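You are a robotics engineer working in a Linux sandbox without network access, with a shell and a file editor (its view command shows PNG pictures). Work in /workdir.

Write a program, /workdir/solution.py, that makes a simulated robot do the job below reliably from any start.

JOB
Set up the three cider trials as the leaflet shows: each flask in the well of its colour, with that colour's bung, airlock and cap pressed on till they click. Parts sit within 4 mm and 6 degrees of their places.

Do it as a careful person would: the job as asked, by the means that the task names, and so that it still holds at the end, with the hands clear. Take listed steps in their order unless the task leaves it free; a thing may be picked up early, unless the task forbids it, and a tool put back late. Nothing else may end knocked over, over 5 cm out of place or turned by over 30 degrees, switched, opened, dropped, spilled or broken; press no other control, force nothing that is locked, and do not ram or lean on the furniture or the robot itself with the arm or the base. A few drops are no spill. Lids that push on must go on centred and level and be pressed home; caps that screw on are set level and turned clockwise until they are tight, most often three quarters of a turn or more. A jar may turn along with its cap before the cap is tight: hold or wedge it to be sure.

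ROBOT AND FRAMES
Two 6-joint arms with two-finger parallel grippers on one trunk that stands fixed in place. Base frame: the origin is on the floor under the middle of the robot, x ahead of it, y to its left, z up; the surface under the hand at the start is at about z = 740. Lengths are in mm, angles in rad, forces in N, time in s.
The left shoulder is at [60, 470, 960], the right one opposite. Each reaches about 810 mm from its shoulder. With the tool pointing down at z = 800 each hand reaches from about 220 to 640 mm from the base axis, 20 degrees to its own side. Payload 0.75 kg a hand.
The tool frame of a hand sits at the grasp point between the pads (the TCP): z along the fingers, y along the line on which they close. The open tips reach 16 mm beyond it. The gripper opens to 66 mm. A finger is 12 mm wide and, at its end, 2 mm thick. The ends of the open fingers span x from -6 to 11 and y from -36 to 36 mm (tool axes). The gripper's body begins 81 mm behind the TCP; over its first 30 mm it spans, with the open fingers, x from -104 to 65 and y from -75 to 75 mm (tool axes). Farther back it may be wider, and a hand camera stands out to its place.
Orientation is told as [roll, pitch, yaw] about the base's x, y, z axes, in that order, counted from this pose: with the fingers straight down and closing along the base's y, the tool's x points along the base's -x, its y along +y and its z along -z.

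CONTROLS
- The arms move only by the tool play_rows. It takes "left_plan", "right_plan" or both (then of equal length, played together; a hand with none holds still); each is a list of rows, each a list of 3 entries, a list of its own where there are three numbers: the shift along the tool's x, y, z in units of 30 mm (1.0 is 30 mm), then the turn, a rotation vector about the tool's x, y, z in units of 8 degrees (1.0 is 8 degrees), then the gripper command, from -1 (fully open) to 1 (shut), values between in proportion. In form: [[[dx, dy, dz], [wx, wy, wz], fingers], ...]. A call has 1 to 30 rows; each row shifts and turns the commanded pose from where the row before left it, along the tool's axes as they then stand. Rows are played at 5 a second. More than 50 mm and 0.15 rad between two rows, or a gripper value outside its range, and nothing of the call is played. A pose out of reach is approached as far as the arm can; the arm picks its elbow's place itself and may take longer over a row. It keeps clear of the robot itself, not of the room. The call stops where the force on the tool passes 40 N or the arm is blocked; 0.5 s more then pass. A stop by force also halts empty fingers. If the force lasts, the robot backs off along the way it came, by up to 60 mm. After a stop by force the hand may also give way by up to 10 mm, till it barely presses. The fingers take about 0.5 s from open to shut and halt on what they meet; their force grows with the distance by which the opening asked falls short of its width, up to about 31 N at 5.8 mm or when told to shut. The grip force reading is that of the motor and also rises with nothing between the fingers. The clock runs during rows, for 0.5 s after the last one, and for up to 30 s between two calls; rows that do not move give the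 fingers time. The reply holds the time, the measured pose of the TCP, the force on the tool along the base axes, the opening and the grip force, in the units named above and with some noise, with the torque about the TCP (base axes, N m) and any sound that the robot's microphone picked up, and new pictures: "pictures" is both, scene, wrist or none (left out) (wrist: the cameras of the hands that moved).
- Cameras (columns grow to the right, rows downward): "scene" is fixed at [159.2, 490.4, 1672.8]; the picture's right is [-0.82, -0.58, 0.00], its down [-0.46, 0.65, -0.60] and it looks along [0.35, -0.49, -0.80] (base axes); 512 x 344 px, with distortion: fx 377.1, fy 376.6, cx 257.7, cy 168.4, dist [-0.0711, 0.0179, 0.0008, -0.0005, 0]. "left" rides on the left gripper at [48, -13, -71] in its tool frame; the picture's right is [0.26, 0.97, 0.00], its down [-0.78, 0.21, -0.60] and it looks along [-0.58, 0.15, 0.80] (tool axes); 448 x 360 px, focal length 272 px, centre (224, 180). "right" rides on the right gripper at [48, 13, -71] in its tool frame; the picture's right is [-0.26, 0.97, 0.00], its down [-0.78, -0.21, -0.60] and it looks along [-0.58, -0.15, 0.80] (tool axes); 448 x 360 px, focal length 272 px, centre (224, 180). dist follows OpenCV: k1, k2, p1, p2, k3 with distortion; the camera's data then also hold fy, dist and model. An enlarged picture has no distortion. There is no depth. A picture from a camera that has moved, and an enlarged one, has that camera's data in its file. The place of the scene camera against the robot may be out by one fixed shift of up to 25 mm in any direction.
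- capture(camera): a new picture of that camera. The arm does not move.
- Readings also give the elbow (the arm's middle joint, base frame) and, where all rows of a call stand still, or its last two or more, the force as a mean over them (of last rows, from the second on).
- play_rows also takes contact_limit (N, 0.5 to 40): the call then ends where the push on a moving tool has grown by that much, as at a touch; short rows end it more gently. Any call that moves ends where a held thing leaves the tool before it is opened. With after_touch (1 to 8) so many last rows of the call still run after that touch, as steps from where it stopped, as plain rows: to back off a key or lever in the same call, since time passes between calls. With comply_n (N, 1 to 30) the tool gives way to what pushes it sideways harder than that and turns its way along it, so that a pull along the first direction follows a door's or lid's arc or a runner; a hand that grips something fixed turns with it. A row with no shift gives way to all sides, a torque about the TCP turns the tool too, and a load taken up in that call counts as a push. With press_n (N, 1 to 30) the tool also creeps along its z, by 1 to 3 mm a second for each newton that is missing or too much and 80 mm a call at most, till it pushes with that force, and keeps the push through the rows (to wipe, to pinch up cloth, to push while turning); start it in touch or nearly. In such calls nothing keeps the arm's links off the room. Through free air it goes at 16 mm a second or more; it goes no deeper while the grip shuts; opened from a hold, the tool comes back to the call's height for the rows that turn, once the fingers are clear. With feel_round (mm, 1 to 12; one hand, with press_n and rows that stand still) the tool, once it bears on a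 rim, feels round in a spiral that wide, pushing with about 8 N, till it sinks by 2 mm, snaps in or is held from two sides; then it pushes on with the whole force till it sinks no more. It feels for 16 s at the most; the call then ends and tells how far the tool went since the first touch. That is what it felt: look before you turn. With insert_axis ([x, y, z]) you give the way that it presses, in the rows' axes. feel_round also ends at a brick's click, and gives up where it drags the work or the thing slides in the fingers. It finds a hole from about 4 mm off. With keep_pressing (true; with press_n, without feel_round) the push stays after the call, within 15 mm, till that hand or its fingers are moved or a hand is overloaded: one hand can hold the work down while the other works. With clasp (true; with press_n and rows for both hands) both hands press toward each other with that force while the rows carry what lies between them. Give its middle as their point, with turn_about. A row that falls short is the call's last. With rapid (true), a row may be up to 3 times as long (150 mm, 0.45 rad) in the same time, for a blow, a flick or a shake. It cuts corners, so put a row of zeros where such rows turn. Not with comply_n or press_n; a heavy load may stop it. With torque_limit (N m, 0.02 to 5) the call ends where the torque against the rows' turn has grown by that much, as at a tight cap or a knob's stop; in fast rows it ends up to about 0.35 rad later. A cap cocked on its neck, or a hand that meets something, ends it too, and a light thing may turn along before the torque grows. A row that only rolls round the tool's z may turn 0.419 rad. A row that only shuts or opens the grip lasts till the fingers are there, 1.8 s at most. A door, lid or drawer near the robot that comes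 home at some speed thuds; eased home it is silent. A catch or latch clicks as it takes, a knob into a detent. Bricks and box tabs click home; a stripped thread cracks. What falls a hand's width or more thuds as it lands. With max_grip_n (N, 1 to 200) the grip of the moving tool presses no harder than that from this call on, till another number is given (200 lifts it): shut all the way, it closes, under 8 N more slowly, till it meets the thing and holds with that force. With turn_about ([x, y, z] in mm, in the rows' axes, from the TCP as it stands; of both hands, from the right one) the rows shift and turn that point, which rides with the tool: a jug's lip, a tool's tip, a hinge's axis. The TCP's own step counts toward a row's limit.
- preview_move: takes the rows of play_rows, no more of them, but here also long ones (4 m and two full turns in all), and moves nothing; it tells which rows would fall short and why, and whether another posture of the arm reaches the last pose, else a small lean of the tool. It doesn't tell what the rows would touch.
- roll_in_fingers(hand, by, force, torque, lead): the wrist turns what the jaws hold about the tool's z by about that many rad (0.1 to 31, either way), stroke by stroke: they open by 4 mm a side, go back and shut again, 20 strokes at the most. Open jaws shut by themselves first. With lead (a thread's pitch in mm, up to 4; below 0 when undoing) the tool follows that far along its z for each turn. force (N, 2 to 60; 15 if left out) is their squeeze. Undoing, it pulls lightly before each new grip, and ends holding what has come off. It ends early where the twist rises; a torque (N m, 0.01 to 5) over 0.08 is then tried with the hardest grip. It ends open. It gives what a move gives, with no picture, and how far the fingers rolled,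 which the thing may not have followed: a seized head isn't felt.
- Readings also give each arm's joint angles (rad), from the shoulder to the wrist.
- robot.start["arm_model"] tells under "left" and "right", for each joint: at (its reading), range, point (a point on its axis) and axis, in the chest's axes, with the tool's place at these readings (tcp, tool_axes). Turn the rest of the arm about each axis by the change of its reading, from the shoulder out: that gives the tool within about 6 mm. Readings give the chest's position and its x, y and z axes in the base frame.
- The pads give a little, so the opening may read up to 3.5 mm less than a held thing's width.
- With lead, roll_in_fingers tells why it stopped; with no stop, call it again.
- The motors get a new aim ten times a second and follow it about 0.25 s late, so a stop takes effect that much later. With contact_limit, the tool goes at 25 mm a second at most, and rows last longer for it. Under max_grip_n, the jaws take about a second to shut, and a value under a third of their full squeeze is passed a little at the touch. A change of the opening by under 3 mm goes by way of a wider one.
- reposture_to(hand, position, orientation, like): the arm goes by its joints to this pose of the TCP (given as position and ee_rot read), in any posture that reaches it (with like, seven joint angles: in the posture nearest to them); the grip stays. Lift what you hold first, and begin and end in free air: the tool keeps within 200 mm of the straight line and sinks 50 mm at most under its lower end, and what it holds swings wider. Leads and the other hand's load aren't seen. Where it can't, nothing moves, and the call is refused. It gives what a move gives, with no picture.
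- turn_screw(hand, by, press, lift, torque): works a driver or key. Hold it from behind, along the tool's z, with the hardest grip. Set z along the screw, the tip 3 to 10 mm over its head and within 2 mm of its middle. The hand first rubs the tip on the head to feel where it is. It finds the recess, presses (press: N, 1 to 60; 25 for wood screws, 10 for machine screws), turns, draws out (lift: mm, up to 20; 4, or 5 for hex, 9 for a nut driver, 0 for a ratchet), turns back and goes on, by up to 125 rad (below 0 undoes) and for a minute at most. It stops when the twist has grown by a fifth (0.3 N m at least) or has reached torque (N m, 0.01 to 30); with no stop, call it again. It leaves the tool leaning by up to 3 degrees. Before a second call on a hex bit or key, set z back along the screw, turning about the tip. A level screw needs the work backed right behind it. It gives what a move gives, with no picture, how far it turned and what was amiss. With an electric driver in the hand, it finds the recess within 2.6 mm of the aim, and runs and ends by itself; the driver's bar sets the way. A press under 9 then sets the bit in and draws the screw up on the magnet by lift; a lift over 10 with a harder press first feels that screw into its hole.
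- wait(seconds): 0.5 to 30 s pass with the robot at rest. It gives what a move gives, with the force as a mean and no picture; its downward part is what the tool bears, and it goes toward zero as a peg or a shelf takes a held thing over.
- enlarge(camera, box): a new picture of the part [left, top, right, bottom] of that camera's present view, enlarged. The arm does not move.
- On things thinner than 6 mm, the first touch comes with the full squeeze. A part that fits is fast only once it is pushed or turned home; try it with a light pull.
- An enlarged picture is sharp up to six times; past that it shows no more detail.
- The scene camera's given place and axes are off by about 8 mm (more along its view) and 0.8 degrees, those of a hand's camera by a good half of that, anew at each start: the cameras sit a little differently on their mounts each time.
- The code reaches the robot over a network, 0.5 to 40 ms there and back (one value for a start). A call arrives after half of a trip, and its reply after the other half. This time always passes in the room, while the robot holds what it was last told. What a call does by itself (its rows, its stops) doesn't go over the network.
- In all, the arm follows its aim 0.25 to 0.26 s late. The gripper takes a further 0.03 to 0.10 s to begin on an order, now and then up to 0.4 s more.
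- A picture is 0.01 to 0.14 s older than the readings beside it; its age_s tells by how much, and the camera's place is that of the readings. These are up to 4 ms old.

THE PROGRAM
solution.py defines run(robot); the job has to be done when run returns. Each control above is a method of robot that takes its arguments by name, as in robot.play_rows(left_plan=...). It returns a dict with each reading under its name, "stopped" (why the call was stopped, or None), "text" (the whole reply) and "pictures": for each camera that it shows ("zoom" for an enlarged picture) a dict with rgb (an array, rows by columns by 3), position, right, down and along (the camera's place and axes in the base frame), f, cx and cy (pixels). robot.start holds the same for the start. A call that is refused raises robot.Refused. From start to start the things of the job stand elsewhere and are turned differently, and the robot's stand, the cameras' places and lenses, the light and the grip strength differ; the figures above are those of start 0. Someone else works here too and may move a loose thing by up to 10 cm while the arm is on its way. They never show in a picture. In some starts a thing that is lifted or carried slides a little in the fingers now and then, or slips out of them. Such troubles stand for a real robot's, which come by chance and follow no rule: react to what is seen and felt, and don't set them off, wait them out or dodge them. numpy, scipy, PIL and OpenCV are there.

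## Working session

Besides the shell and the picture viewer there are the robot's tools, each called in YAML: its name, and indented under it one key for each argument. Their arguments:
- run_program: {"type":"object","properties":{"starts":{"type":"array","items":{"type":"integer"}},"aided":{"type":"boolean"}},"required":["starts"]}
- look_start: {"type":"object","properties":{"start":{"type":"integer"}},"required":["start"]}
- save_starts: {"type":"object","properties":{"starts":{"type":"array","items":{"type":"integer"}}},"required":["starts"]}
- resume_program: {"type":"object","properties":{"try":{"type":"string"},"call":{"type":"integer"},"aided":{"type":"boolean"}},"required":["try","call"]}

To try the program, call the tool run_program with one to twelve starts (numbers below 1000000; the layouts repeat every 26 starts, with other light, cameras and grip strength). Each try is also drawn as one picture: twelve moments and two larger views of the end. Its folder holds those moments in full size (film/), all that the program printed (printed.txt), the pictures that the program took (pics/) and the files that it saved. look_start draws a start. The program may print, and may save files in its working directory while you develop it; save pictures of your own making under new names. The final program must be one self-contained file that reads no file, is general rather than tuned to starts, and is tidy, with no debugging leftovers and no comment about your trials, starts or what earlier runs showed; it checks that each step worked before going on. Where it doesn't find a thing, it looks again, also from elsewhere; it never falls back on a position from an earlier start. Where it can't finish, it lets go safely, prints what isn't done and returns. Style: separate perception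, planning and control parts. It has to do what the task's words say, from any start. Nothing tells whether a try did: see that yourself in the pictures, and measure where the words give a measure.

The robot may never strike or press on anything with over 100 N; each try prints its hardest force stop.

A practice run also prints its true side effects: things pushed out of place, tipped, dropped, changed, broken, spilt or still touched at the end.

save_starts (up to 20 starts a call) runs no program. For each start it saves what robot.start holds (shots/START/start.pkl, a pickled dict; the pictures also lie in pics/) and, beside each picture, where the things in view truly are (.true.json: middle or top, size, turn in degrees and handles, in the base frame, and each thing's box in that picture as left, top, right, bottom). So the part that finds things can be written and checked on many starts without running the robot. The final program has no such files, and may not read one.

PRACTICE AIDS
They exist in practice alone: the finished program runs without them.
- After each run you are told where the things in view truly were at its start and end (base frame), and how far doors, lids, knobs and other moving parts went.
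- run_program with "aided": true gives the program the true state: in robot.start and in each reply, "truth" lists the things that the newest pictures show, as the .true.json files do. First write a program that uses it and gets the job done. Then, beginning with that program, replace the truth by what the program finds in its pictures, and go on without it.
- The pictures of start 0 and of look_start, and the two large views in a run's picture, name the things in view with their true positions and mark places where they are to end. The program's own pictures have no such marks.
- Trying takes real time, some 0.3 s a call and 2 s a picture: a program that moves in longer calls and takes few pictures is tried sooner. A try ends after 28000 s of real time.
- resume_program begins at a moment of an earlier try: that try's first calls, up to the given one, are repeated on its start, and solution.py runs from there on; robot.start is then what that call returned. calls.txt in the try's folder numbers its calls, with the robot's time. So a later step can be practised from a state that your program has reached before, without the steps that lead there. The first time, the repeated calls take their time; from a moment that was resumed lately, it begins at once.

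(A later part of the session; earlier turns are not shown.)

```bash
cd /workdir && cat src/a_geometry.py
```

```text
"""Sets up the three cider trials: flasks into their wells, then bungs, airlocks and caps.

The parts of this file, in order:
  geometry    poses, convex solids, the shapes of the things and of the hand, arm kinematics
  perception  outlines found in the hand cameras' pictures, and a filter that estimates from
              them where the things are and how far the arms' readings are off
  planning    grasps, places to set a thing down, viewpoints and collision-free paths
  control     arm moves with friction fed forward, grips and presses
  job         the leaflet's steps, each one checked before the next

Lengths are in mm, angles in rad, forces in N. A pose is a 4 x 4 matrix.
"""
import contextlib
import functools
import itertools
import re
from dataclasses import dataclass, field

import cv2
import numpy as np
from scipy import ndimage
from scipy.sparse.csgraph import dijkstra
from scipy.spatial import ConvexHull
from scipy.spatial.transform import Rotation

# ======================================================================================
# Geometry
# ======================================================================================

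DEG = np.pi / 180
UP = np.array([0.0, 0.0, 1.0])
GRAVITY = 9.81
TABLE = 740.0
TABLE_AREA = ((190.0, 860.0), (-720.0, 720.0))
HANDS = ("left", "right")
SIDE = {"left": 1, "right": -1}
COLOURS = ("green", "red", "blue")
FINGERS_DOWN = np.diag([-1.0, 1.0, -1.0])
FULL_OPENING = 66.0


def other(hand):
    return HANDS[1 - HANDS.index(hand)]


def norm(vector):
    return float(np.linalg.norm(vector))


def rotation(vector):
    return cv2.Rodrigues(np.asarray(vector, float))[0]


def rotation_vector(matrix):
    return Rotation.from_matrix(matrix[:3, :3]).as_rotvec()


def turn_about(axis, angles):
    """Rotation matrices about a coordinate axis."""
    i, j = (axis + 1) % 3, (axis + 2) % 3
    matrices = np.zeros(np.shape(angles) + (3, 3))
    matrices[..., axis, axis] = 1
    matrices[..., i, i] = matrices[..., j, j] = np.cos(angles)
    matrices[..., j, i] = np.sin(angles)
    matrices[..., i, j] = -matrices[..., j, i]
    return matrices


turn_x, turn_y, turn_z = (functools.partial(turn_about, axis) for axis in range(3))


def make_pose(position=np.zeros(3), axes=np.eye(3)):
    pose = np.zeros(np.broadcast_shapes(np.shape(position)[:-1], axes.shape[:-2]) + (4, 4))
    pose[..., :3, :3], pose[..., :3, 3], pose[..., 3, 3] = axes, position, 1
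    return pose


def inverse(pose):
    return make_pose(-pose[:3, :3].T @ pose[:3, 3], pose[:3, :3].T)


def transform(pose, points):
    return points @ pose[:3, :3].T + pose[:3, 3]


def shifted(pose, shift):
    return make_pose(pose[..., :3, 3] + shift, pose[..., :3, :3])


def blend(start, end, share):
    turn = rotation(share * rotation_vector(end @ inverse(start)))
    return make_pose(start[:3, 3] + share * (end[:3, 3] - start[:3, 3]), turn @ start[:3, :3])


def angle_between(a, b):
    return float(np.arctan2(norm(np.cross(a, b)), a @ b))


def shortest_turn(a, b):
    """The rotation that takes direction a to direction b."""
    axis = np.cross(a, b)
    return rotation(axis / max(norm(axis), 1e-9) * angle_between(a, b))


def leaning(azimuth, tilt):
    """Tool axes with the fingers leaning from straight down towards the azimuth."""
    return turn_z(azimuth) @ turn_y(-tilt) @ FINGERS_DOWN


def tipped(azimuth, tilt):
    """Axes of a thing whose z is tipped from the vertical towards the azimuth; on its side, its y is up."""
    return turn_z(azimuth + np.pi / 2) @ turn_x(tilt)


def is_lying(pose):
    return abs(pose[2, 2]) < 0.7


def azimuth_of(vector):
    return float(np.arctan2(vector[1], vector[0]))


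def circle(radius, z, count):
    angles = np.linspace(0, 2 * np.pi, count, endpoint=False)
    return np.stack([radius * np.cos(angles), radius * np.sin(angles), np.full(count, z)], axis=1)


def revolved(profile, count=16):
    return np.vstack([circle(radius, z, count) for radius, z in profile])


def box(xs, ys, zs):
    return np.array(list(itertools.product(xs, ys, zs)), float)


class Solid:
    """A convex body, given by its corners."""

    def __init__(self, corners, planes=None):
        if planes is None:
            planes = np.unique(ConvexHull(corners).equations.round(5), axis=0)
        self.corners, self.planes = corners, planes
        self.centre = corners.mean(axis=0)
        self.radius = np.linalg.norm(corners - self.centre, axis=1).max()
        self.top = corners[:, 2].max()

    def at(self, pose):
        normals = self.planes[:, :3] @ pose[:3, :3].T
        offsets = self.planes[:, 3] - normals @ pose[:3, 3]
        return Solid(transform(pose, self.corners), np.column_stack([normals, offsets]))

    def grown(self, margin):
        return Solid(self.corners, self.planes - [0, 0, 0, margin])

    def distance(self, points):
        return (points @ self.planes[:, :3].T + self.planes[:, 3]).max(axis=1)

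    def hides(self, eye, points, margin):
        """Which lines of sight pass through the body grown by the margin."""
        start = self.planes[:, :3] @ eye + self.planes[:, 3] - margin
        slope = (points - eye) @ self.planes[:, :3].T
        crossing = -start / np.where(np.abs(slope) < 1e-9, 1e-9, slope)
        enter = np.where(slope < 0, crossing, 0).max(axis=1)
        leave = np.where(slope >= 0, crossing, 1).min(axis=1)
        return np.maximum(enter, 0) < np.minimum(leave, 1)

    def surface(self, spacing):
        """Points spread over the faces, about the given distance apart."""
        points = [self.corners]
        for a, b, c in self.corners[ConvexHull(self.corners).simplices]:
            steps = int(np.ceil(max(norm(a - b), norm(b - c), norm(c - a)) / spacing * 2))
            points += [[a + (b - a) * i / steps + (c - a) * j / steps]
                       for i in range(steps + 1) for j in range(steps + 1 - i)]
        points = np.vstack(points)
        _, first = np.unique(np.round(points / spacing), axis=0, return_index=True)
        return points[np.union1d(first, np.arange(len(self.corners)))]


class Shape:
    """A kind of thing, with z along its axis from its foot: its body and its coloured parts."""

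    def __init__(self, body, marks=(), height=0.0, width=0.0, mass=0.0):
        self.body = [Solid(corners) for corners in body]
        self.marks = list(marks)
        self.height, self.width, self.mass = height, width, mass
        self.skin = np.vstack([solid.surface(12) for solid in self.body] or [np.zeros((1, 3))])


PLUG, HEAD = [(10.5, 0), (12.4, 6), (12.4, 15)], [(17, 15), (17, 28), (16, 29)]
STEM, COLLAR = [(3, 0), (3.8, 4), (3.8, 14)], [(7.8, 14), (7.8, 30)]
CUP, BELL = [(8, 30), (16, 34.5), (16, 76)], [(10.5, 44), (10.5, 61), (8.5, 64)]
LID = [(19.5, 0), (19.5, 14.5), (18.5, 16)]
BELLY, NECK = [(40, 0), (40, 80), (18, 98)], [(18, 98), (18, 130)]
BAND_RADIUS, BAND_HEIGHTS, FOAM_HEIGHT = 40.2, (35.0, 60.0), 73.0
RING_RADII = (44.3, 50.4)
BLOCK = box((-26, 26), (-10, 10), (-85, 85))
LEAFLET_WIDTH, LEAFLET_HEIGHT, LEAFLET_DEPTH, LEAFLET_LEAN = 420.0, 265.0, 193.0, 27 * DEG
RACK_HEIGHT, RACK_REACH, WELL_DEPTH = 32.5, 58.0, 22.5

SHAPES = {
    "flask": Shape([revolved(BELLY), revolved(NECK)],
                   [revolved([(BAND_RADIUS, z) for z in BAND_HEIGHTS], 36)], 130, 36, 0.5),
    "bung": Shape([revolved(PLUG), revolved(HEAD)],
                  [revolved(PLUG, 36), revolved(HEAD, 36)], 29, 34, 0.02),
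    "airlock": Shape([revolved(STEM), revolved(COLLAR), revolved(CUP)],
                     [revolved(STEM, 24), revolved(COLLAR, 24)], 76, 32, 0.02),
    "cap": Shape([revolved(LID)], [revolved(LID, 36)], 16, 39, 0.01),
    "well": Shape([], [circle(RING_RADII[1], 0, 36)]),
    "stand": Shape([BLOCK], [BLOCK]),
}
PARTS = ("bung", "airlock", "cap")
STACK = ("flask",) + PARTS
# The tilts (degrees) in which each kind of thing comes to rest on a level floor; the usual one is first.
RESTING_TILTS = {"flask": (0,), "bung": (0, 68, 90, 180), "airlock": (90, 180), "cap": (0, 90, 180),
                 "well": (0,), "stand": (90,)}
SEAT_HEIGHT = {"flask": -WELL_DEPTH, "bung": 116.5, "airlock": 14.5, "cap": 66.0}
SEAT_DEPTH = {"flask": WELL_DEPTH, "bung": 13.5, "airlock": 14.5, "cap": 10.0}


def rest_height(kind, pose):
    """How high over its floor the origin of a thing lies that is turned like the pose."""
    return RACK_HEIGHT if kind == "well" else -(SHAPES[kind].skin @ pose[2, :3]).min()


def resting_pose(kind, position, azimuth=0.0, floor=TABLE, tilt=None):
    axes = tipped(azimuth, (RESTING_TILTS[kind][0] if tilt is None else tilt) * DEG)
    return make_pose([position[0], position[1], floor + rest_height(kind, axes)], axes)


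def come_to_rest(kind, pose, floor=TABLE):
    """The resting pose that is most like the given one."""
    tilt = min(RESTING_TILTS[kind], key=lambda tilt: abs(tilt * DEG - angle_between(pose[:3, 2], UP)))
    return resting_pose(kind, pose[:3, 3], azimuth_of(pose[:3, 2]), floor, tilt)


def azimuths_for(tilt, count):
    """The directions that are worth trying for a round thing with that tilt."""
    return np.arange(count if 0 < tilt < 180 else 1) * 2 * np.pi / count


# The hand in its tool frame. A finger is given from its pad outwards, along +y.
TIP_Z, TIP_X = 14.7, (-0.3, 9.1)
FINGER_END = np.array([(x, y, TIP_Z) for x in TIP_X for y in (-0.35, 2.6)]
                      + [(-12.6, 2.6, -24), (20.5, 2.6, -24), (-12.6, 17.3, -24), (17.5, 17.3, -24)])
FINGER_ROOT = np.vstack([FINGER_END[4:], box((-29, 31), (3, 28), (-50, -58)),
                         box((-24, 24), (3, 26), (-80,))])
FINGER = [Solid(FINGER_END), Solid(FINGER_ROOT)]
HAND_BODY = [Solid(corners) for corners in (
    box((-25, 25), (-75, 75), (-102, -80)),
    box((-28, 28), (-26, 26), (-225, -102)),
    np.vstack([box((-104, -70), (-25, 25), (-135, -104)), box((-60, -25), (-25, 25), (-146, -120))]),
    np.vstack([box((44, 68), (-27, 27), (-82,)), box((56,), (-27, 27), (-94, -70)),
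               box((25,), (-10, 10), (-98, -88))]))]
FINGER_SKIN = np.vstack([FINGER[0].surface(6), FINGER[1].surface(14)])
BODY_SKIN = np.vstack([solid.surface(16) for solid in HAND_BODY])
FOREARM_RADIUS = 38.0


def finger_frames(opening):
    """The frames of the two fingers in the tool frame; the second one is mirrored."""
    return [make_pose([0, side * opening / 2, 0], np.diag([1.0, side, 1.0])) for side in (1, -1)]


def finger_solids(tool, opening):
    return [solid.at(tool @ frame) for frame in finger_frames(opening) for solid in FINGER]


def finger_skin(opening):
    skin = FINGER_SKIN + [0, opening / 2, 0]
    return np.vstack([skin, skin * [1, -1, 1]])


def backed_out(tool, distance):
    """The tool raised along its pads, so that open fingers slide past what lies between them."""
    way = UP - tool[..., 2, 1:2] * tool[..., :3, 1]
    return shifted(tool, distance * way / (np.linalg.norm(way, axis=-1, keepdims=True) + 1e-9))


OPEN_HAND_SKIN = np.vstack([finger_skin(FULL_OPENING), BODY_SKIN])


class Kinematics:
    """One arm. Joints: waist, shoulder, elbow, forearm roll, wrist pitch, wrist roll."""

    TOOL_AXES = np.array([[0.0, 0, 1], [0, 1, 0], [-1, 0, 0]])
    JOINTS = [0, 1, 3, 4, 5, 6]
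    END_MARGINS = np.array([0.1, 0.02, 0.1, 0.1, 0.1, 0.1])
    LEAST_WRIST_BEND = 0.22
    LEAST_ELBOW_BEND = 0.26
    MOST_FOREARM_ROLL = 2.0

    def __init__(self, model, chest):
        points = np.array(model["point"]) + chest
        self.shoulder = points[1]
        upper_arm = points[3] - points[1]
        self.upper, self.fore = norm(upper_arm), norm(points[5] - points[3])
        self.hand = norm(np.array(model["tcp"]) + chest - points[5])
        mirror = np.sign(model["axis"][0][2])
        self.signs = np.array([mirror, 1, 1, mirror, 1, mirror])
        waist, shoulder = self.from_reading(model["at"])[:2]
        self.crank = np.arctan2(upper_arm @ turn_z(waist)[:, 0], upper_arm[2]) - shoulder
        ranges = np.sort(np.array(model["range"])[self.JOINTS] * self.signs[:, None], axis=1)
        self.low, self.high = ranges[:, 0] + self.END_MARGINS, ranges[:, 1] - self.END_MARGINS
        self.low[2], self.low[4] = self.crank + self.LEAST_ELBOW_BEND, self.LEAST_WRIST_BEND
        self.low[3], self.high[3] = -self.MOST_FOREARM_ROLL, self.MOST_FOREARM_ROLL

    def from_reading(self, angles):
        return np.array(angles)[self.JOINTS] * self.signs

    def links(self, q):
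        """The elbow, the wrist, the forearm's axes and the tool's pose."""
        waist = turn_z(q[..., 0])
        elbow = self.shoulder + (waist @ turn_y(q[..., 1] + self.crank))[..., 2] * self.upper
        forearm = waist @ turn_y(q[..., 1] + q[..., 2] - np.pi / 2)
        wrist = elbow + forearm[..., 0] * self.fore
        axes = forearm @ turn_x(q[..., 3]) @ turn_y(q[..., 4]) @ turn_x(q[..., 5]) @ self.TOOL_AXES
        return elbow, wrist, forearm, make_pose(wrist + axes[..., 2] * self.hand, axes)

    def forward(self, q):
        return self.links(q)[3]

    def solve(self, tools):
        """Joint angles with the elbow up and the wrist bent down; NaN where a pose is too far."""
        to_wrist = tools[..., :3, 3] - tools[..., :3, 2] * self.hand - self.shoulder
        span = np.linalg.norm(to_wrist, axis=-1)
        span = np.where((span > 100) & (span < self.upper + self.fore), span, np.nan)
        bend = np.arccos((span ** 2 - self.upper ** 2 - self.fore ** 2) / (2 * self.upper * self.fore))
        lift = np.arctan2(self.fore * np.sin(bend), self.upper + self.fore * np.cos(bend))
        waist, elbow = np.arctan2(to_wrist[..., 1], to_wrist[..., 0]), bend + self.crank
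        shoulder = np.arccos(to_wrist[..., 2] / span) - lift - self.crank
        forearm = turn_z(waist) @ turn_y(shoulder + elbow - np.pi / 2)
        m = np.swapaxes(forearm, -1, -2) @ tools[..., :3, :3] @ self.TOOL_AXES.T
        return np.stack([waist, shoulder, elbow, np.arctan2(m[..., 1, 0], -m[..., 2, 0]),
                         np.arccos(np.clip(m[..., 0, 0], -1, 1)), np.arctan2(m[..., 0, 1], m[..., 0, 2])], axis=-1)

    def allows(self, q, slack=0.0):
        """Whether postures keep clear of the joints' ends and of singularities."""
        return np.all((q >= self.low - slack) & (q <= self.high + slack), axis=-1)

    def strain(self, q, pressing):
        """How ill postures suit fine work: stretched, near a singularity, or soft in the forearm's roll."""
        stretched = np.maximum(0.6 - (q[..., 2] - self.crank), 0) / 0.34
        straight_wrist = np.maximum(0.5 - q[..., 4], 0) / 0.28
        sway = np.abs(np.sin(q[..., 3]) * np.sin(q[..., 4]))
        return (0.6 * stretched ** 2 + 0.6 * straight_wrist ** 2 + (4 if pressing else 0.5) * sway
                + 0.2 * q[..., 3] ** 2 + 0.05 * q[..., 5] ** 2)

    def efforts(self, postures, lever=200):
        """How far the hand moves from each posture to the next; a turn counts as at the end of the lever."""
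        tools = self.forward(postures)
        cosines = ((tools[1:, ..., :3, :3] * tools[:-1, ..., :3, :3]).sum(axis=(-1, -2)) - 1) / 2
        shifts = np.linalg.norm(np.diff(tools[..., :3, 3], axis=0), axis=-1)
        return np.maximum(shifts, lever * np.arccos(cosines.clip(-1, 1)))

    def effort(self, a, b):
        return self.efforts(np.linspace(a, b, 4)).sum(axis=0)

    def gravity(self, q, load):
        """Rough torques (N m) of the arm's weight and of a load (kg) about the joints."""
        elbow, wrist, forearm, tool = self.links(q)
        masses = [(0.8, (self.shoulder + elbow) / 2), (0.7, (elbow + wrist) / 2),
                  (0.8, tool[..., :3, 3] - 120 * tool[..., :3, 2]), (load, tool[..., :3, 3])]
        joints = [(forearm[..., 1], self.shoulder, 0), (forearm[..., 1], elbow, 1),
                  (forearm[..., 0], wrist, 2), ((forearm @ turn_x(q[..., 3]))[..., 1], wrist, 2)]
        torques = np.zeros(q.shape)
        for j, (axis, pivot, first) in enumerate(joints, start=1):
            lever = sum(mass * (centre - pivot) for mass, centre in masses[first:])
            torques[..., j] = GRAVITY / 1000 * (lever[..., 0] * axis[..., 1] - lever[..., 1] * axis[..., 0])
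        return torques

    def forearm_solid(self, q):
        elbow, _, forearm, _ = self.links(q)
        sides = (-FOREARM_RADIUS, FOREARM_RADIUS)
        return Solid(transform(make_pose(elbow, forearm), box((-40, self.fore), sides, sides)))
```

```bash
cd /workdir && cat src/b_perception.py
```

```text
# ======================================================================================
# Perception
# ======================================================================================

class Lens:
    """How a camera's view maps to its picture."""

    def __init__(self, data):
        self.focal, self.centre = data["f"], np.array([data["cx"], data["cy"]])
        self.size = np.array(data["rgb"].shape[1::-1])

    def project(self, camera, points):
        local = (points - camera[:3, 3]) @ camera[:3, :3]
        return self.centre + self.focal * local[..., :2] / np.maximum(local[..., 2:], 1.0)

    def rays(self, camera, pixels):
        flat = (np.atleast_2d(pixels) - self.centre) / self.focal
        return np.column_stack([flat, np.ones(len(flat))]) @ camera[:3, :3].T

    def on_plane(self, camera, pixel, z):
        """Where the pixel's ray meets the level plane, or None."""
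        ray = self.rays(camera, pixel)[0]
        length = (z - camera[2, 3]) / min(ray[2], -1e-6)
        return camera[:3, 3] + ray * length if 0 < length < 1200 else None

    def contains(self, pixels, border=3):
        return np.all((pixels > border) & (pixels < self.size - border), axis=-1)


class Picture(Lens):
    """A hand camera's picture, with the arms' states when it was taken."""

    def __init__(self, hand, data, states):
        super().__init__(data)
        self.hand, self.states, self.rgb = hand, states, data["rgb"]

    def sort_colours(self, gains):
        """Makes a mask and a map of strength for each colour, and paler masks for glare and lettered labels."""
        smooth = cv2.GaussianBlur((self.rgb * (gains / np.float32(255))).astype(np.float32), (0, 0), 0.6)
        hue, saturation, self.value = cv2.split(cv2.cvtColor(smooth, cv2.COLOR_RGB2HSV))

        def mask(first_hue, last_hue, least_saturation):
            in_range = (hue - first_hue) % 360 < (last_hue - first_hue) % 360
            return (in_range & (saturation > least_saturation) & (self.value > 0.1)).astype(np.uint8)

        self.masks = {"red": mask(340, 13, 0.38), "green": mask(80, 165, 0.22), "blue": mask(200, 245, 0.36),
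                      "wood": mask(18, 44, 0.26), "foam": mask(28, 75, 0.1)}
        self.pale = {"red": mask(320, 13, 0.2), "green": mask(72, 175, 0.12), "blue": mask(195, 290, 0.2)}
        self.labels = {name: pale & cv2.dilate(self.masks[name], np.ones((21, 21))) for name, pale in self.pale.items()}
        r, g, b = cv2.split(smooth)
        self.strength = {"red": r - 2 * g + b, "green": 2 * g - r - b, "blue": b - (r + g) / 2, "wood": r - b}


def sample(image, pixels):
    return ndimage.map_coordinates(image, [pixels[..., 1] - 0.5, pixels[..., 0] - 0.5],
                                   order=1, mode="nearest", output=np.float32)


def white_balance(images):
    """Gains that make the table grey."""
    pixels = np.vstack([image[::4, ::4].reshape(-1, 3) for image in images]).astype(np.float32)
    top = pixels.max(axis=1)
    grey = np.median(pixels[(np.ptp(pixels, axis=1) < 0.25 * top) & (top > 80) & (top < 245)], axis=0)
    return np.nan_to_num(grey.mean() / grey, nan=1.0)


def find_edges(mask, strength, pixels, normals, reach):
    """How far along each outward normal the mask ends, and whether it does so within reach."""
    steps = np.arange(-reach - 2, reach + 2.01, 0.5)
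    lines = pixels[:, None] + normals[:, None] * steps[None, :, None]
    inside = sample(mask, lines) > 0.5
    leaves = (inside[:, :-1] & ~inside[:, 1:])[:, 4:-4]
    nearest = np.where(leaves, np.abs(steps[4:-5] + 0.25), np.inf).argmin(axis=1) + 4
    window = nearest[:, None] + np.arange(-4, 5)
    fall = np.take_along_axis(-np.diff(sample(strength, lines), axis=1), window, axis=1)
    weight = np.maximum(fall, 0) ** 2 + 1e-9
    return (weight * (steps[window] + 0.25)).sum(axis=1) / weight.sum(axis=1), leaves.any(axis=1)


def polygon_normals(polygon):
    """Outward normals of a convex polygon's sides."""
    sides = np.roll(polygon, -1, axis=0) - polygon
    normals = np.column_stack([sides[:, 1], -sides[:, 0]])
    normals /= np.linalg.norm(normals, axis=1, keepdims=True) + 1e-9
    return normals * np.sign((normals * (polygon - polygon.mean(axis=0))).sum())


def hull_order(pixels):
    return cv2.convexHull(pixels.astype(np.float32), returnPoints=False)[:, 0]


def covered(hull_pixels, pixels, margin):
    """Which pixels lie within the margin of the convex hull of the others."""
    polygon = hull_pixels[hull_order(hull_pixels)]
    normals = polygon_normals(polygon)
    return (pixels @ normals.T - (polygon * normals).sum(axis=1)).max(axis=1) < margin


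def silhouette(sections, project):
    """Points on the outline of a union of convex sections, with its normals in the picture."""
    images = [project(section) for section in sections]
    all_points, all_normals = [], []
    for section, image in zip(sections, images):
        order = hull_order(image)
        corners, polygon = section[order], image[order]
        lengths = np.linalg.norm(np.roll(polygon, -1, axis=0) - polygon, axis=1) + 1e-9
        run = np.concatenate([[0], np.cumsum(lengths)])
        stations = np.linspace(0, run[-1], int(np.clip(run[-1] / 2, 16, 64)), endpoint=False)
        side = np.searchsorted(run, stations, "right") - 1
        share = ((stations - run[side]) / lengths[side])[:, None]
        points = corners[side] * (1 - share) + np.roll(corners, -1, axis=0)[side] * share
        free = np.ones(len(points), bool)
        for neighbour in images:
            if neighbour is not image:
                free &= ~covered(neighbour, project(points), 0.7)
        all_points.append(points[free])
        all_normals.append(polygon_normals(polygon)[side][free])
    return np.vstack(all_points), np.vstack(all_normals)


def ring_outline(project):
    """Both edges of a well's painted ring."""
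    inner, outer = (circle(radius, 0, 40) for radius in RING_RADII)
    normals = [polygon_normals(project(edge)) for edge in (inner, outer)]
    normals = [n + np.roll(n, 1, axis=0) for n in normals]
    normals = np.vstack([-normals[0], normals[1]])
    return np.vstack([inner, outer]), normals / (np.linalg.norm(normals, axis=1, keepdims=True) + 1e-9)


def band_outline(project, eye):
    """The edges of that side of a flask's label which faces the eye."""
    half = np.arccos(min(BAND_RADIUS / max(norm(eye[:2]), 1.0), 0.99))
    low, high = BAND_HEIGHTS

    def on_band(angle, z):
        angle, z = np.broadcast_arrays(azimuth_of(eye) + angle, z)
        return np.column_stack([BAND_RADIUS * np.cos(angle), BAND_RADIUS * np.sin(angle), z])

    arc, post = np.linspace(-0.85, 0.85, 24) * half, np.linspace(low + 3, high - 3, 7)
    edges = [(on_band(arc, z), on_band(arc + 0.02, z), on_band(arc, (low + high) / 2)) for z in (low, high)]
    edges += [(on_band(a, post), on_band(a, post + 1), on_band(a * 0.7, post)) for a in (-half, half)]
    points, ahead, inward = (np.vstack(part) for part in zip(*edges))
    along = project(ahead) - project(points)
    normals = np.column_stack([along[:, 1], -along[:, 0]]) / (np.linalg.norm(along, axis=1)[:, None] + 1e-9)
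    return points, normals * np.sign((normals * (project(points) - project(inward))).sum(axis=1))[:, None]


def airlock_outline(project, eye):
    """Stem and collar, and which of their points the clear cup leaves bare. Seen from the cup's open end,
    the outline is rather that of the bell inside."""
    airlock, (radius, top) = SHAPES["airlock"], CUP[-1]
    points, normals = silhouette(airlock.marks, project)
    bare = ~airlock.body[-1].hides(eye, points, 0.3)
    if eye[2] > top + 20:
        bell, bell_normals = silhouette([revolved(BELL, 36)], project)
        at_mouth = bell + (eye - bell) * (top - bell[:, 2:]) / (eye[2] - bell[:, 2:])
        seen = np.linalg.norm(at_mouth[:, :2], axis=1) < radius - 1.5
        if seen.mean() > 0.25:
            return np.vstack([points[bare], bell[seen]]), np.vstack([normals[bare], bell_normals[seen]]), True
    return points, normals, bare


@dataclass
class Scene:
    """What can keep a thing's outline from being seen: solids, and parts of its own colour."""
    solids: list
    same_colour: list = field(default_factory=list)


def outline(kind, pose, picture, camera, scene):
    """The outline of a thing's coloured parts: local points, normals, and which are in sight."""
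    def project(local):
        return picture.project(camera, transform(pose, local))

    eye, bare = transform(inverse(pose), camera[:3, 3]), True
    if kind == "well":
        points, normals = ring_outline(project)
    elif kind == "flask":
        points, normals = band_outline(project, eye)
        bare = np.arctan2(eye[2] - BAND_HEIGHTS[0], norm(eye[:2]) - BAND_RADIUS) < 68 * DEG
    elif kind == "airlock":
        points, normals, bare = airlock_outline(project, eye)
    else:
        points, normals = silhouette(SHAPES[kind].marks, project)
    pixels, placed = project(points), transform(pose, points)
    in_sight = bare & picture.contains(pixels) & ((placed - camera[:3, 3]) @ camera[:3, 2] > 20)
    ray = placed.mean(axis=0) - camera[:3, 3]
    spread = np.linalg.norm(points - points.mean(axis=0), axis=1).max()
    for solid in scene.solids:
        towards = solid.centre - camera[:3, 3]
        if norm(towards - ray * np.clip(towards @ ray / (ray @ ray), 0, 1)) < solid.radius + spread + 2:
            in_sight &= ~solid.hides(camera[:3, 3], placed, 0.5)
    for mark in scene.same_colour:
        if np.all((mark - camera[:3, 3]) @ camera[:3, 2] > 20):
            in_sight &= ~covered(picture.project(camera, mark), pixels, 2.0)
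    return points, normals, in_sight


def nudged(pose, change):
    """The pose shifted in its parent's frame and tipped about its own x and y."""
    return make_pose(pose[:3, 3] + change[:3], pose[:3, :3] @ rotation([change[3], change[4], 0]))


# The share of an outline that must lie on edges: for a thing that is expected there, and for a new find.
MATCH_TO_TRACK = {"flask": 0.5, "stand": 0.6, "well": 0.7, "bung": 0.62, "airlock": 0.68, "cap": 0.58}
MATCH_TO_FIND = {"flask": 0.6, "stand": 0.7, "well": 0.8, "bung": 0.8, "airlock": 0.8, "cap": 0.8}


@dataclass
class Sighting:
    """A shape fitted to a picture, with the edges that bear it out."""
    kind: str
    colour: str
    pose: np.ndarray
    points: np.ndarray
    normals: np.ndarray
    edges: np.ndarray
    scale: float
    swelling: float
    in_sight: float
    match: float
    vividness: float

    @property
    def clear(self):
        return self.in_sight > 0.85 and self.scale > 1.3

    @property
    def tumbled(self):
        return self.pose[2, 2] < (-0.7 if self.kind in ("airlock", "stand") else 0.7)

    @property
    def convincing(self):
        flawless = self.match > 0.95 and self.kind in ("bung", "cap")
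        return (self.match > MATCH_TO_FIND[self.kind] and self.in_sight > (0.35 if flawless else 0.5)
                and abs(self.swelling) < 0.8 + 0.6 * self.scale and (self.clear or not self.tumbled))

    @property
    def score(self):
        return self.match + 0.25 * self.in_sight + self.vividness - 0.04 * self.tumbled


def fit_outline(kind, colour, guess, spread, reach, picture, camera, scene):
    """Moves the guess, within about its spread, till its outline lies on the picture's edges."""
    middle = transform(guess, SHAPES[kind].marks[-1].mean(axis=0))
    depth = (middle - camera[:3, 3]) @ camera[:3, 2]
    if depth < 40:
        return None
    scale = picture.focal / depth
    mask = picture.labels[colour] if kind == "flask" else picture.masks[colour]
    if kind in ("flask", "stand"):
        mask = cv2.morphologyEx(mask, cv2.MORPH_CLOSE, np.ones((int(3 * scale) * 2 + 3,) * 2, np.uint8))
    tolerance = max(1.3, (1.6 if kind in ("flask", "stand") else 0.9) * scale)
    reaches = np.geomspace(max(reach * scale, 2 * tolerance), 1.5 * tolerance, 6)
    change, spread = np.zeros(6), np.append(spread, 0.6 + 0.3 * scale)
    for step, span in enumerate([*reaches, tolerance]):
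        pose = nudged(guess, change)
        points, normals, in_sight = outline(kind, pose, picture, camera, scene)
        if in_sight.sum() < 8:
            return None
        points, normals = points[in_sight], normals[in_sight]
        pixels = picture.project(camera, transform(pose, points))
        where = picture.strength[colour], pixels + normals * change[5], normals, span
        offsets, found = find_edges(mask, *where)
        if kind in ("bung", "cap"):
            pale_offsets, pale_found = find_edges(picture.pale[colour], *where)
            offsets, found = np.where(found, offsets, pale_offsets), found | pale_found
        if found.sum() < 8:
            return None
        if step == len(reaches):
            break
        slopes = np.column_stack([
            ((picture.project(camera, transform(nudged(guess, change + d), points)) - pixels)
             * normals).sum(axis=1) / d.sum() for d in np.diag([0.1, 0.1, 0.1, 1e-3, 1e-3, 0])[:5]]
            + [np.ones(len(points))])
        weights = found / (1 + (offsets / (0.5 * span)) ** 2) * 24 / len(points) / (0.2 * span) ** 2
        normal = slopes.T @ (slopes * weights[:, None]) + np.diag(spread ** -2.0)
        change += np.linalg.solve(normal, slopes.T @ (weights * offsets) - change / spread ** 2)
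    found &= np.abs(offsets) < tolerance
    edges = pixels + normals * (offsets + change[5])[:, None]
    vividness = sample(picture.strength[colour], edges - normals * 2.5 * scale).mean()
    return Sighting(kind, colour, pose, points[found], normals[found], edges[found],
                    scale, change[5], in_sight.mean(), found.mean(), vividness)


def shows_colour(kind, colour, pose, picture, camera, scene):
    """Whether the picture has a part's colour just inside most of the outline that it would have."""
    points, normals, in_sight = outline(kind, pose, picture, camera, scene)
    inside = picture.project(camera, transform(pose, points)) - 3 * normals
    return sample(picture.pale[colour], inside[in_sight]).mean() > 0.75


def end_looks_right(sighting, picture, camera, strictly):
    """Whether that end of a bung or cap which faces the camera is holed, plain or hollow, as it should be.

    None if the view is too flat to tell. Only if taken strictly is a cap's top checked for being hollow.
    """
    slant = angle_between(sighting.pose[:3, 2], camera[:3, 3] - sighting.pose[:3, 3])
    if abs(slant - 90 * DEG) < 22 * DEG:
        return None
    on_top = slant < 90 * DEG

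    def shades(*radii):
        rings = revolved([(radius, SHAPES[sighting.kind].height * on_top) for radius in radii])
        return sample(picture.value, picture.project(camera, transform(sighting.pose, rings)))

    holed = np.percentile(shades(1, 3), 25) < 0.8 * np.median(shades(11 if on_top else 7.5))
    darkest, brightest = np.percentile(shades(7.5, 10, 12, 14), [10, 90])
    hollow = darkest < 0.7 * brightest
    if sighting.kind == "bung":
        return bool(holed)
    return bool(not (holed or strictly and hollow) if on_top else hollow)


def shows_foam(sighting, picture, camera):
    """Whether the foam on the cider is where a sighted flask would have it."""
    pixels = picture.project(camera, transform(sighting.pose, revolved([(14, FOAM_HEIGHT), (28, FOAM_HEIGHT)])))
    return (sample(picture.masks["foam"], pixels) * picture.contains(pixels)).mean() > 0.45


def foam_is_elsewhere(pose, picture, camera):
    """Whether a picture from close above a flask in that pose lacks the rim of its foam."""
    inner, outer = (picture.project(camera, transform(pose, circle(radius, FOAM_HEIGHT, 72))) for radius in (27, 46))
    framed = picture.contains(inner) & picture.contains(outer)
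    if framed.sum() < 8:
        return False
    inner, outer = inner[framed], outer[framed]
    within, without = (np.column_stack([sample(plane, ring) for plane in cv2.split(picture.rgb)])
                       for ring in (inner, outer))
    differs = np.linalg.norm(without - np.median(within, axis=0), axis=1) > 30
    return np.mean((sample(picture.masks["foam"], inner) > 0.5) & differs) < 0.45


def resting_spread(pose, across, height, tilt):
    return np.array([across, across, height, tilt, 0.5 if is_lying(pose) else tilt])


def on_table(position):
    return all(low < value < high for value, (low, high) in zip(position, TABLE_AREA))


def template_guesses(kind, mask, picture, camera):
    """Places where the mask, seen from above, looks most like a well's ring or like the stand."""
    cell = 3.0
    xs, ys = (np.arange(low, high, cell) for low, high in TABLE_AREA)
    z = TABLE + {"well": RACK_HEIGHT, "stand": 17}[kind]
    grid = np.stack(np.meshgrid(xs, ys, [z], indexing="ij"), axis=-1)[:, :, 0]
    pixels = picture.project(camera, grid)
    above = sample(mask, pixels) * picture.contains(pixels)
    u, v = np.mgrid[-36:37, -36:37] * cell
    guesses = []
    for azimuth in np.arange(0, np.pi, 10 * DEG) if kind == "stand" else [0.0]:
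        if kind == "stand":
            c, s = np.cos(azimuth), np.sin(azimuth)
            beyond = np.maximum(np.abs(u * c + v * s) - 85, np.abs(v * c - u * s) - 26)
        else:
            beyond = np.abs(np.hypot(u, v) - np.mean(RING_RADII)) - 4
        core, surround = beyond < 0, (beyond > 6) & (beyond < 18)
        response = cv2.filter2D(above, -1, (core / core.sum() - surround / surround.sum()).astype(np.float32))
        i, j = np.unravel_index(response.argmax(), response.shape)
        guesses.append((response[i, j], resting_pose(kind, (xs[i], ys[j]), azimuth)))
    strength, pose = max(guesses, key=lambda guess: guess[0])
    return [pose] if strength > (0.5 if kind == "stand" else 0.15) else []


def patches(mask, picture, camera, height, least, most):
    """The mask's patches whose area (mm2) at that height is within bounds: their pixels, place and scale."""
    _, labels, stats, centroids = cv2.connectedComponentsWithStats(mask)
    for label in np.nonzero(stats[1:, cv2.CC_STAT_AREA] >= 20)[0] + 1:
        spot = picture.on_plane(camera, centroids[label] + 0.5, height)
        if spot is not None and on_table(spot):
            scale = picture.focal / ((spot - camera[:3, 3]) @ camera[:3, 2])
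            if least < stats[label, cv2.CC_STAT_AREA] / scale ** 2 < most:
                yield (labels == label).astype(np.uint8), spot, scale


def flask_guesses(mask, picture, camera):
    """Places where a flask's label could explain a patch of the mask."""
    mask = cv2.morphologyEx(mask, cv2.MORPH_CLOSE, np.ones((5, 5), np.uint8))
    return [resting_pose("flask", spot + turn_z(azimuth_of(spot - camera[:3, 3])) @ [28, side, 0])
            for _, spot, _ in patches(mask, picture, camera, TABLE + np.mean(BAND_HEIGHTS), 200, 4000)
            for side in (0, -22, 22)]


def part_guesses(kind, tilts, floor, mask, picture, camera):
    """Poses on a level floor in which a part could explain the thickest places of the mask's patches."""
    middle = UP * {"bung": 22, "airlock": 21, "cap": 11}[kind]
    least_area, thinnest = (70, 3) if kind == "airlock" else (350, 7)
    resting = [(resting_pose(kind, (0, 0), azimuth, floor, tilt), middle)
               for tilt in tilts for azimuth in azimuths_for(tilt, 8)]
    standing = [(make_pose(UP * (floor + 4)), UP * z) for z in (20, 61) if kind == "airlock" and floor == TABLE]
    guesses = []
    for patch, _, scale in patches(mask, picture, camera, floor + 16, least_area, 3000):
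        depth = cv2.distanceTransform(patch, cv2.DIST_L2, 5) / scale
        for _ in range(3):
            row, column = np.unravel_index(depth.argmax(), depth.shape)
            thickness = depth.max()
            if thickness < thinnest:
                break
            for pose, point in resting * int(kind != "airlock" or thickness < 13) + standing * int(thickness < 17):
                spot = picture.on_plane(camera, [column + 0.5, row + 0.5], transform(pose, point)[2])
                if spot is not None:
                    guesses.append(shifted(pose, spot - transform(pose, point)))
            cv2.circle(depth, (int(column), int(row)), int(max(24, 1.6 * thickness) * scale), 0, -1)
    return guesses


def finger_edges(darkest, picture, mount, reach):
    """Outline points of the open fingertips in the tool frame, their normals and their edges."""
    points, normals = [], []
    for frame in finger_frames(picture.states[picture.hand].opening):
        tip, tip_normals = silhouette([transform(frame, FINGER_END)], lambda p: picture.project(mount, p))
        near_end = tip[:, 2] > -14
        points.append(tip[near_end])
        normals.append(tip_normals[near_end])
    points, normals = np.vstack(points), np.vstack(normals)
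    pixels = picture.project(mount, points)
    level = cv2.threshold((darkest * 255).clip(0, 255).astype(np.uint8), 0, 255, cv2.THRESH_OTSU)[0] / 255
    offsets, found = find_edges((darkest < level).astype(np.uint8), -darkest, pixels, normals, reach)
    found &= picture.contains(pixels)
    return points[found], normals[found], (pixels + normals * offsets[:, None])[found]


def triangulate(shots):
    """Points in space from the features that pairs of pictures share; shots are (picture, camera)."""
    sift, matcher = cv2.SIFT_create(), cv2.BFMatcher()
    features = []
    for picture, camera in shots:
        keys, descriptors = sift.detectAndCompute(cv2.cvtColor(picture.rgb, cv2.COLOR_RGB2GRAY), None)
        if len(keys) > 10:
            rays = picture.rays(camera, np.array([key.pt for key in keys]) + 0.5)
            features.append((camera[:3, 3], rays / np.linalg.norm(rays, axis=1, keepdims=True), descriptors))
    points = []
    for (eye_a, rays_a, seen_a), (eye_b, rays_b, seen_b) in itertools.combinations(features, 2):
        for best, second in matcher.knnMatch(seen_a, seen_b, k=2):
            a, b = rays_a[best.queryIdx], rays_b[best.trainIdx]
            if best.distance < 0.8 * second.distance and a @ b < np.cos(8 * DEG):
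                lengths = np.linalg.solve([[1, -a @ b], [a @ b, -1]], [(eye_b - eye_a) @ a, (eye_b - eye_a) @ b])
                ends = eye_a + a * lengths[0], eye_b + b * lengths[1]
                if lengths.min() > 120 and norm(ends[0] - ends[1]) < 5:
                    points.append(np.mean(ends, axis=0))
    return np.reshape(points, (-1, 3))


def find_leaflet(points, rack):
    """The leaning sheet on which most of the raised points behind the rack lie, as a solid, or None."""
    raised = (points[:, 2] > TABLE + 15) & (points[:, 2] < TABLE + LEAFLET_HEIGHT)
    points = points[raised & (points[:, 0] > rack[0] + RACK_REACH + 25)]
    if len(points) < 15:
        return None
    fits = []
    for yaw in np.arange(-35, 35.1, 0.5) * DEG:
        local = points @ turn_z(yaw)
        feet = local[:, 0] - (local[:, 2] - TABLE) * np.tan(LEAFLET_LEAN)
        votes = np.exp(-0.5 * ((feet[:, None] - feet) / 4) ** 2)
        on_sheet = votes[votes.sum(axis=1).argmax()] > 0.2
        fits.append((votes.sum(axis=1).max(), yaw, np.median(feet[on_sheet]), local[on_sheet, 1]))
    strength, yaw, foot, along = max(fits, key=lambda fit: fit[0])
    if strength < 12:
        return None
    within = (along > along[:, None] - 5) & (along < along[:, None] + LEAFLET_WIDTH - 15)
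    first, last = np.percentile(along[within[within.sum(axis=1).argmax()]], [2, 98])
    sides = (min(last + 15 - LEAFLET_WIDTH, first - 15), max(first - 15 + LEAFLET_WIDTH, last + 15))
    top = box((foot + LEAFLET_HEIGHT * np.tan(LEAFLET_LEAN),), sides, (TABLE + LEAFLET_HEIGHT,))
    return Solid(np.vstack([box((foot, foot + LEAFLET_DEPTH), sides, (TABLE,)), top]) @ turn_z(yaw).T)
```

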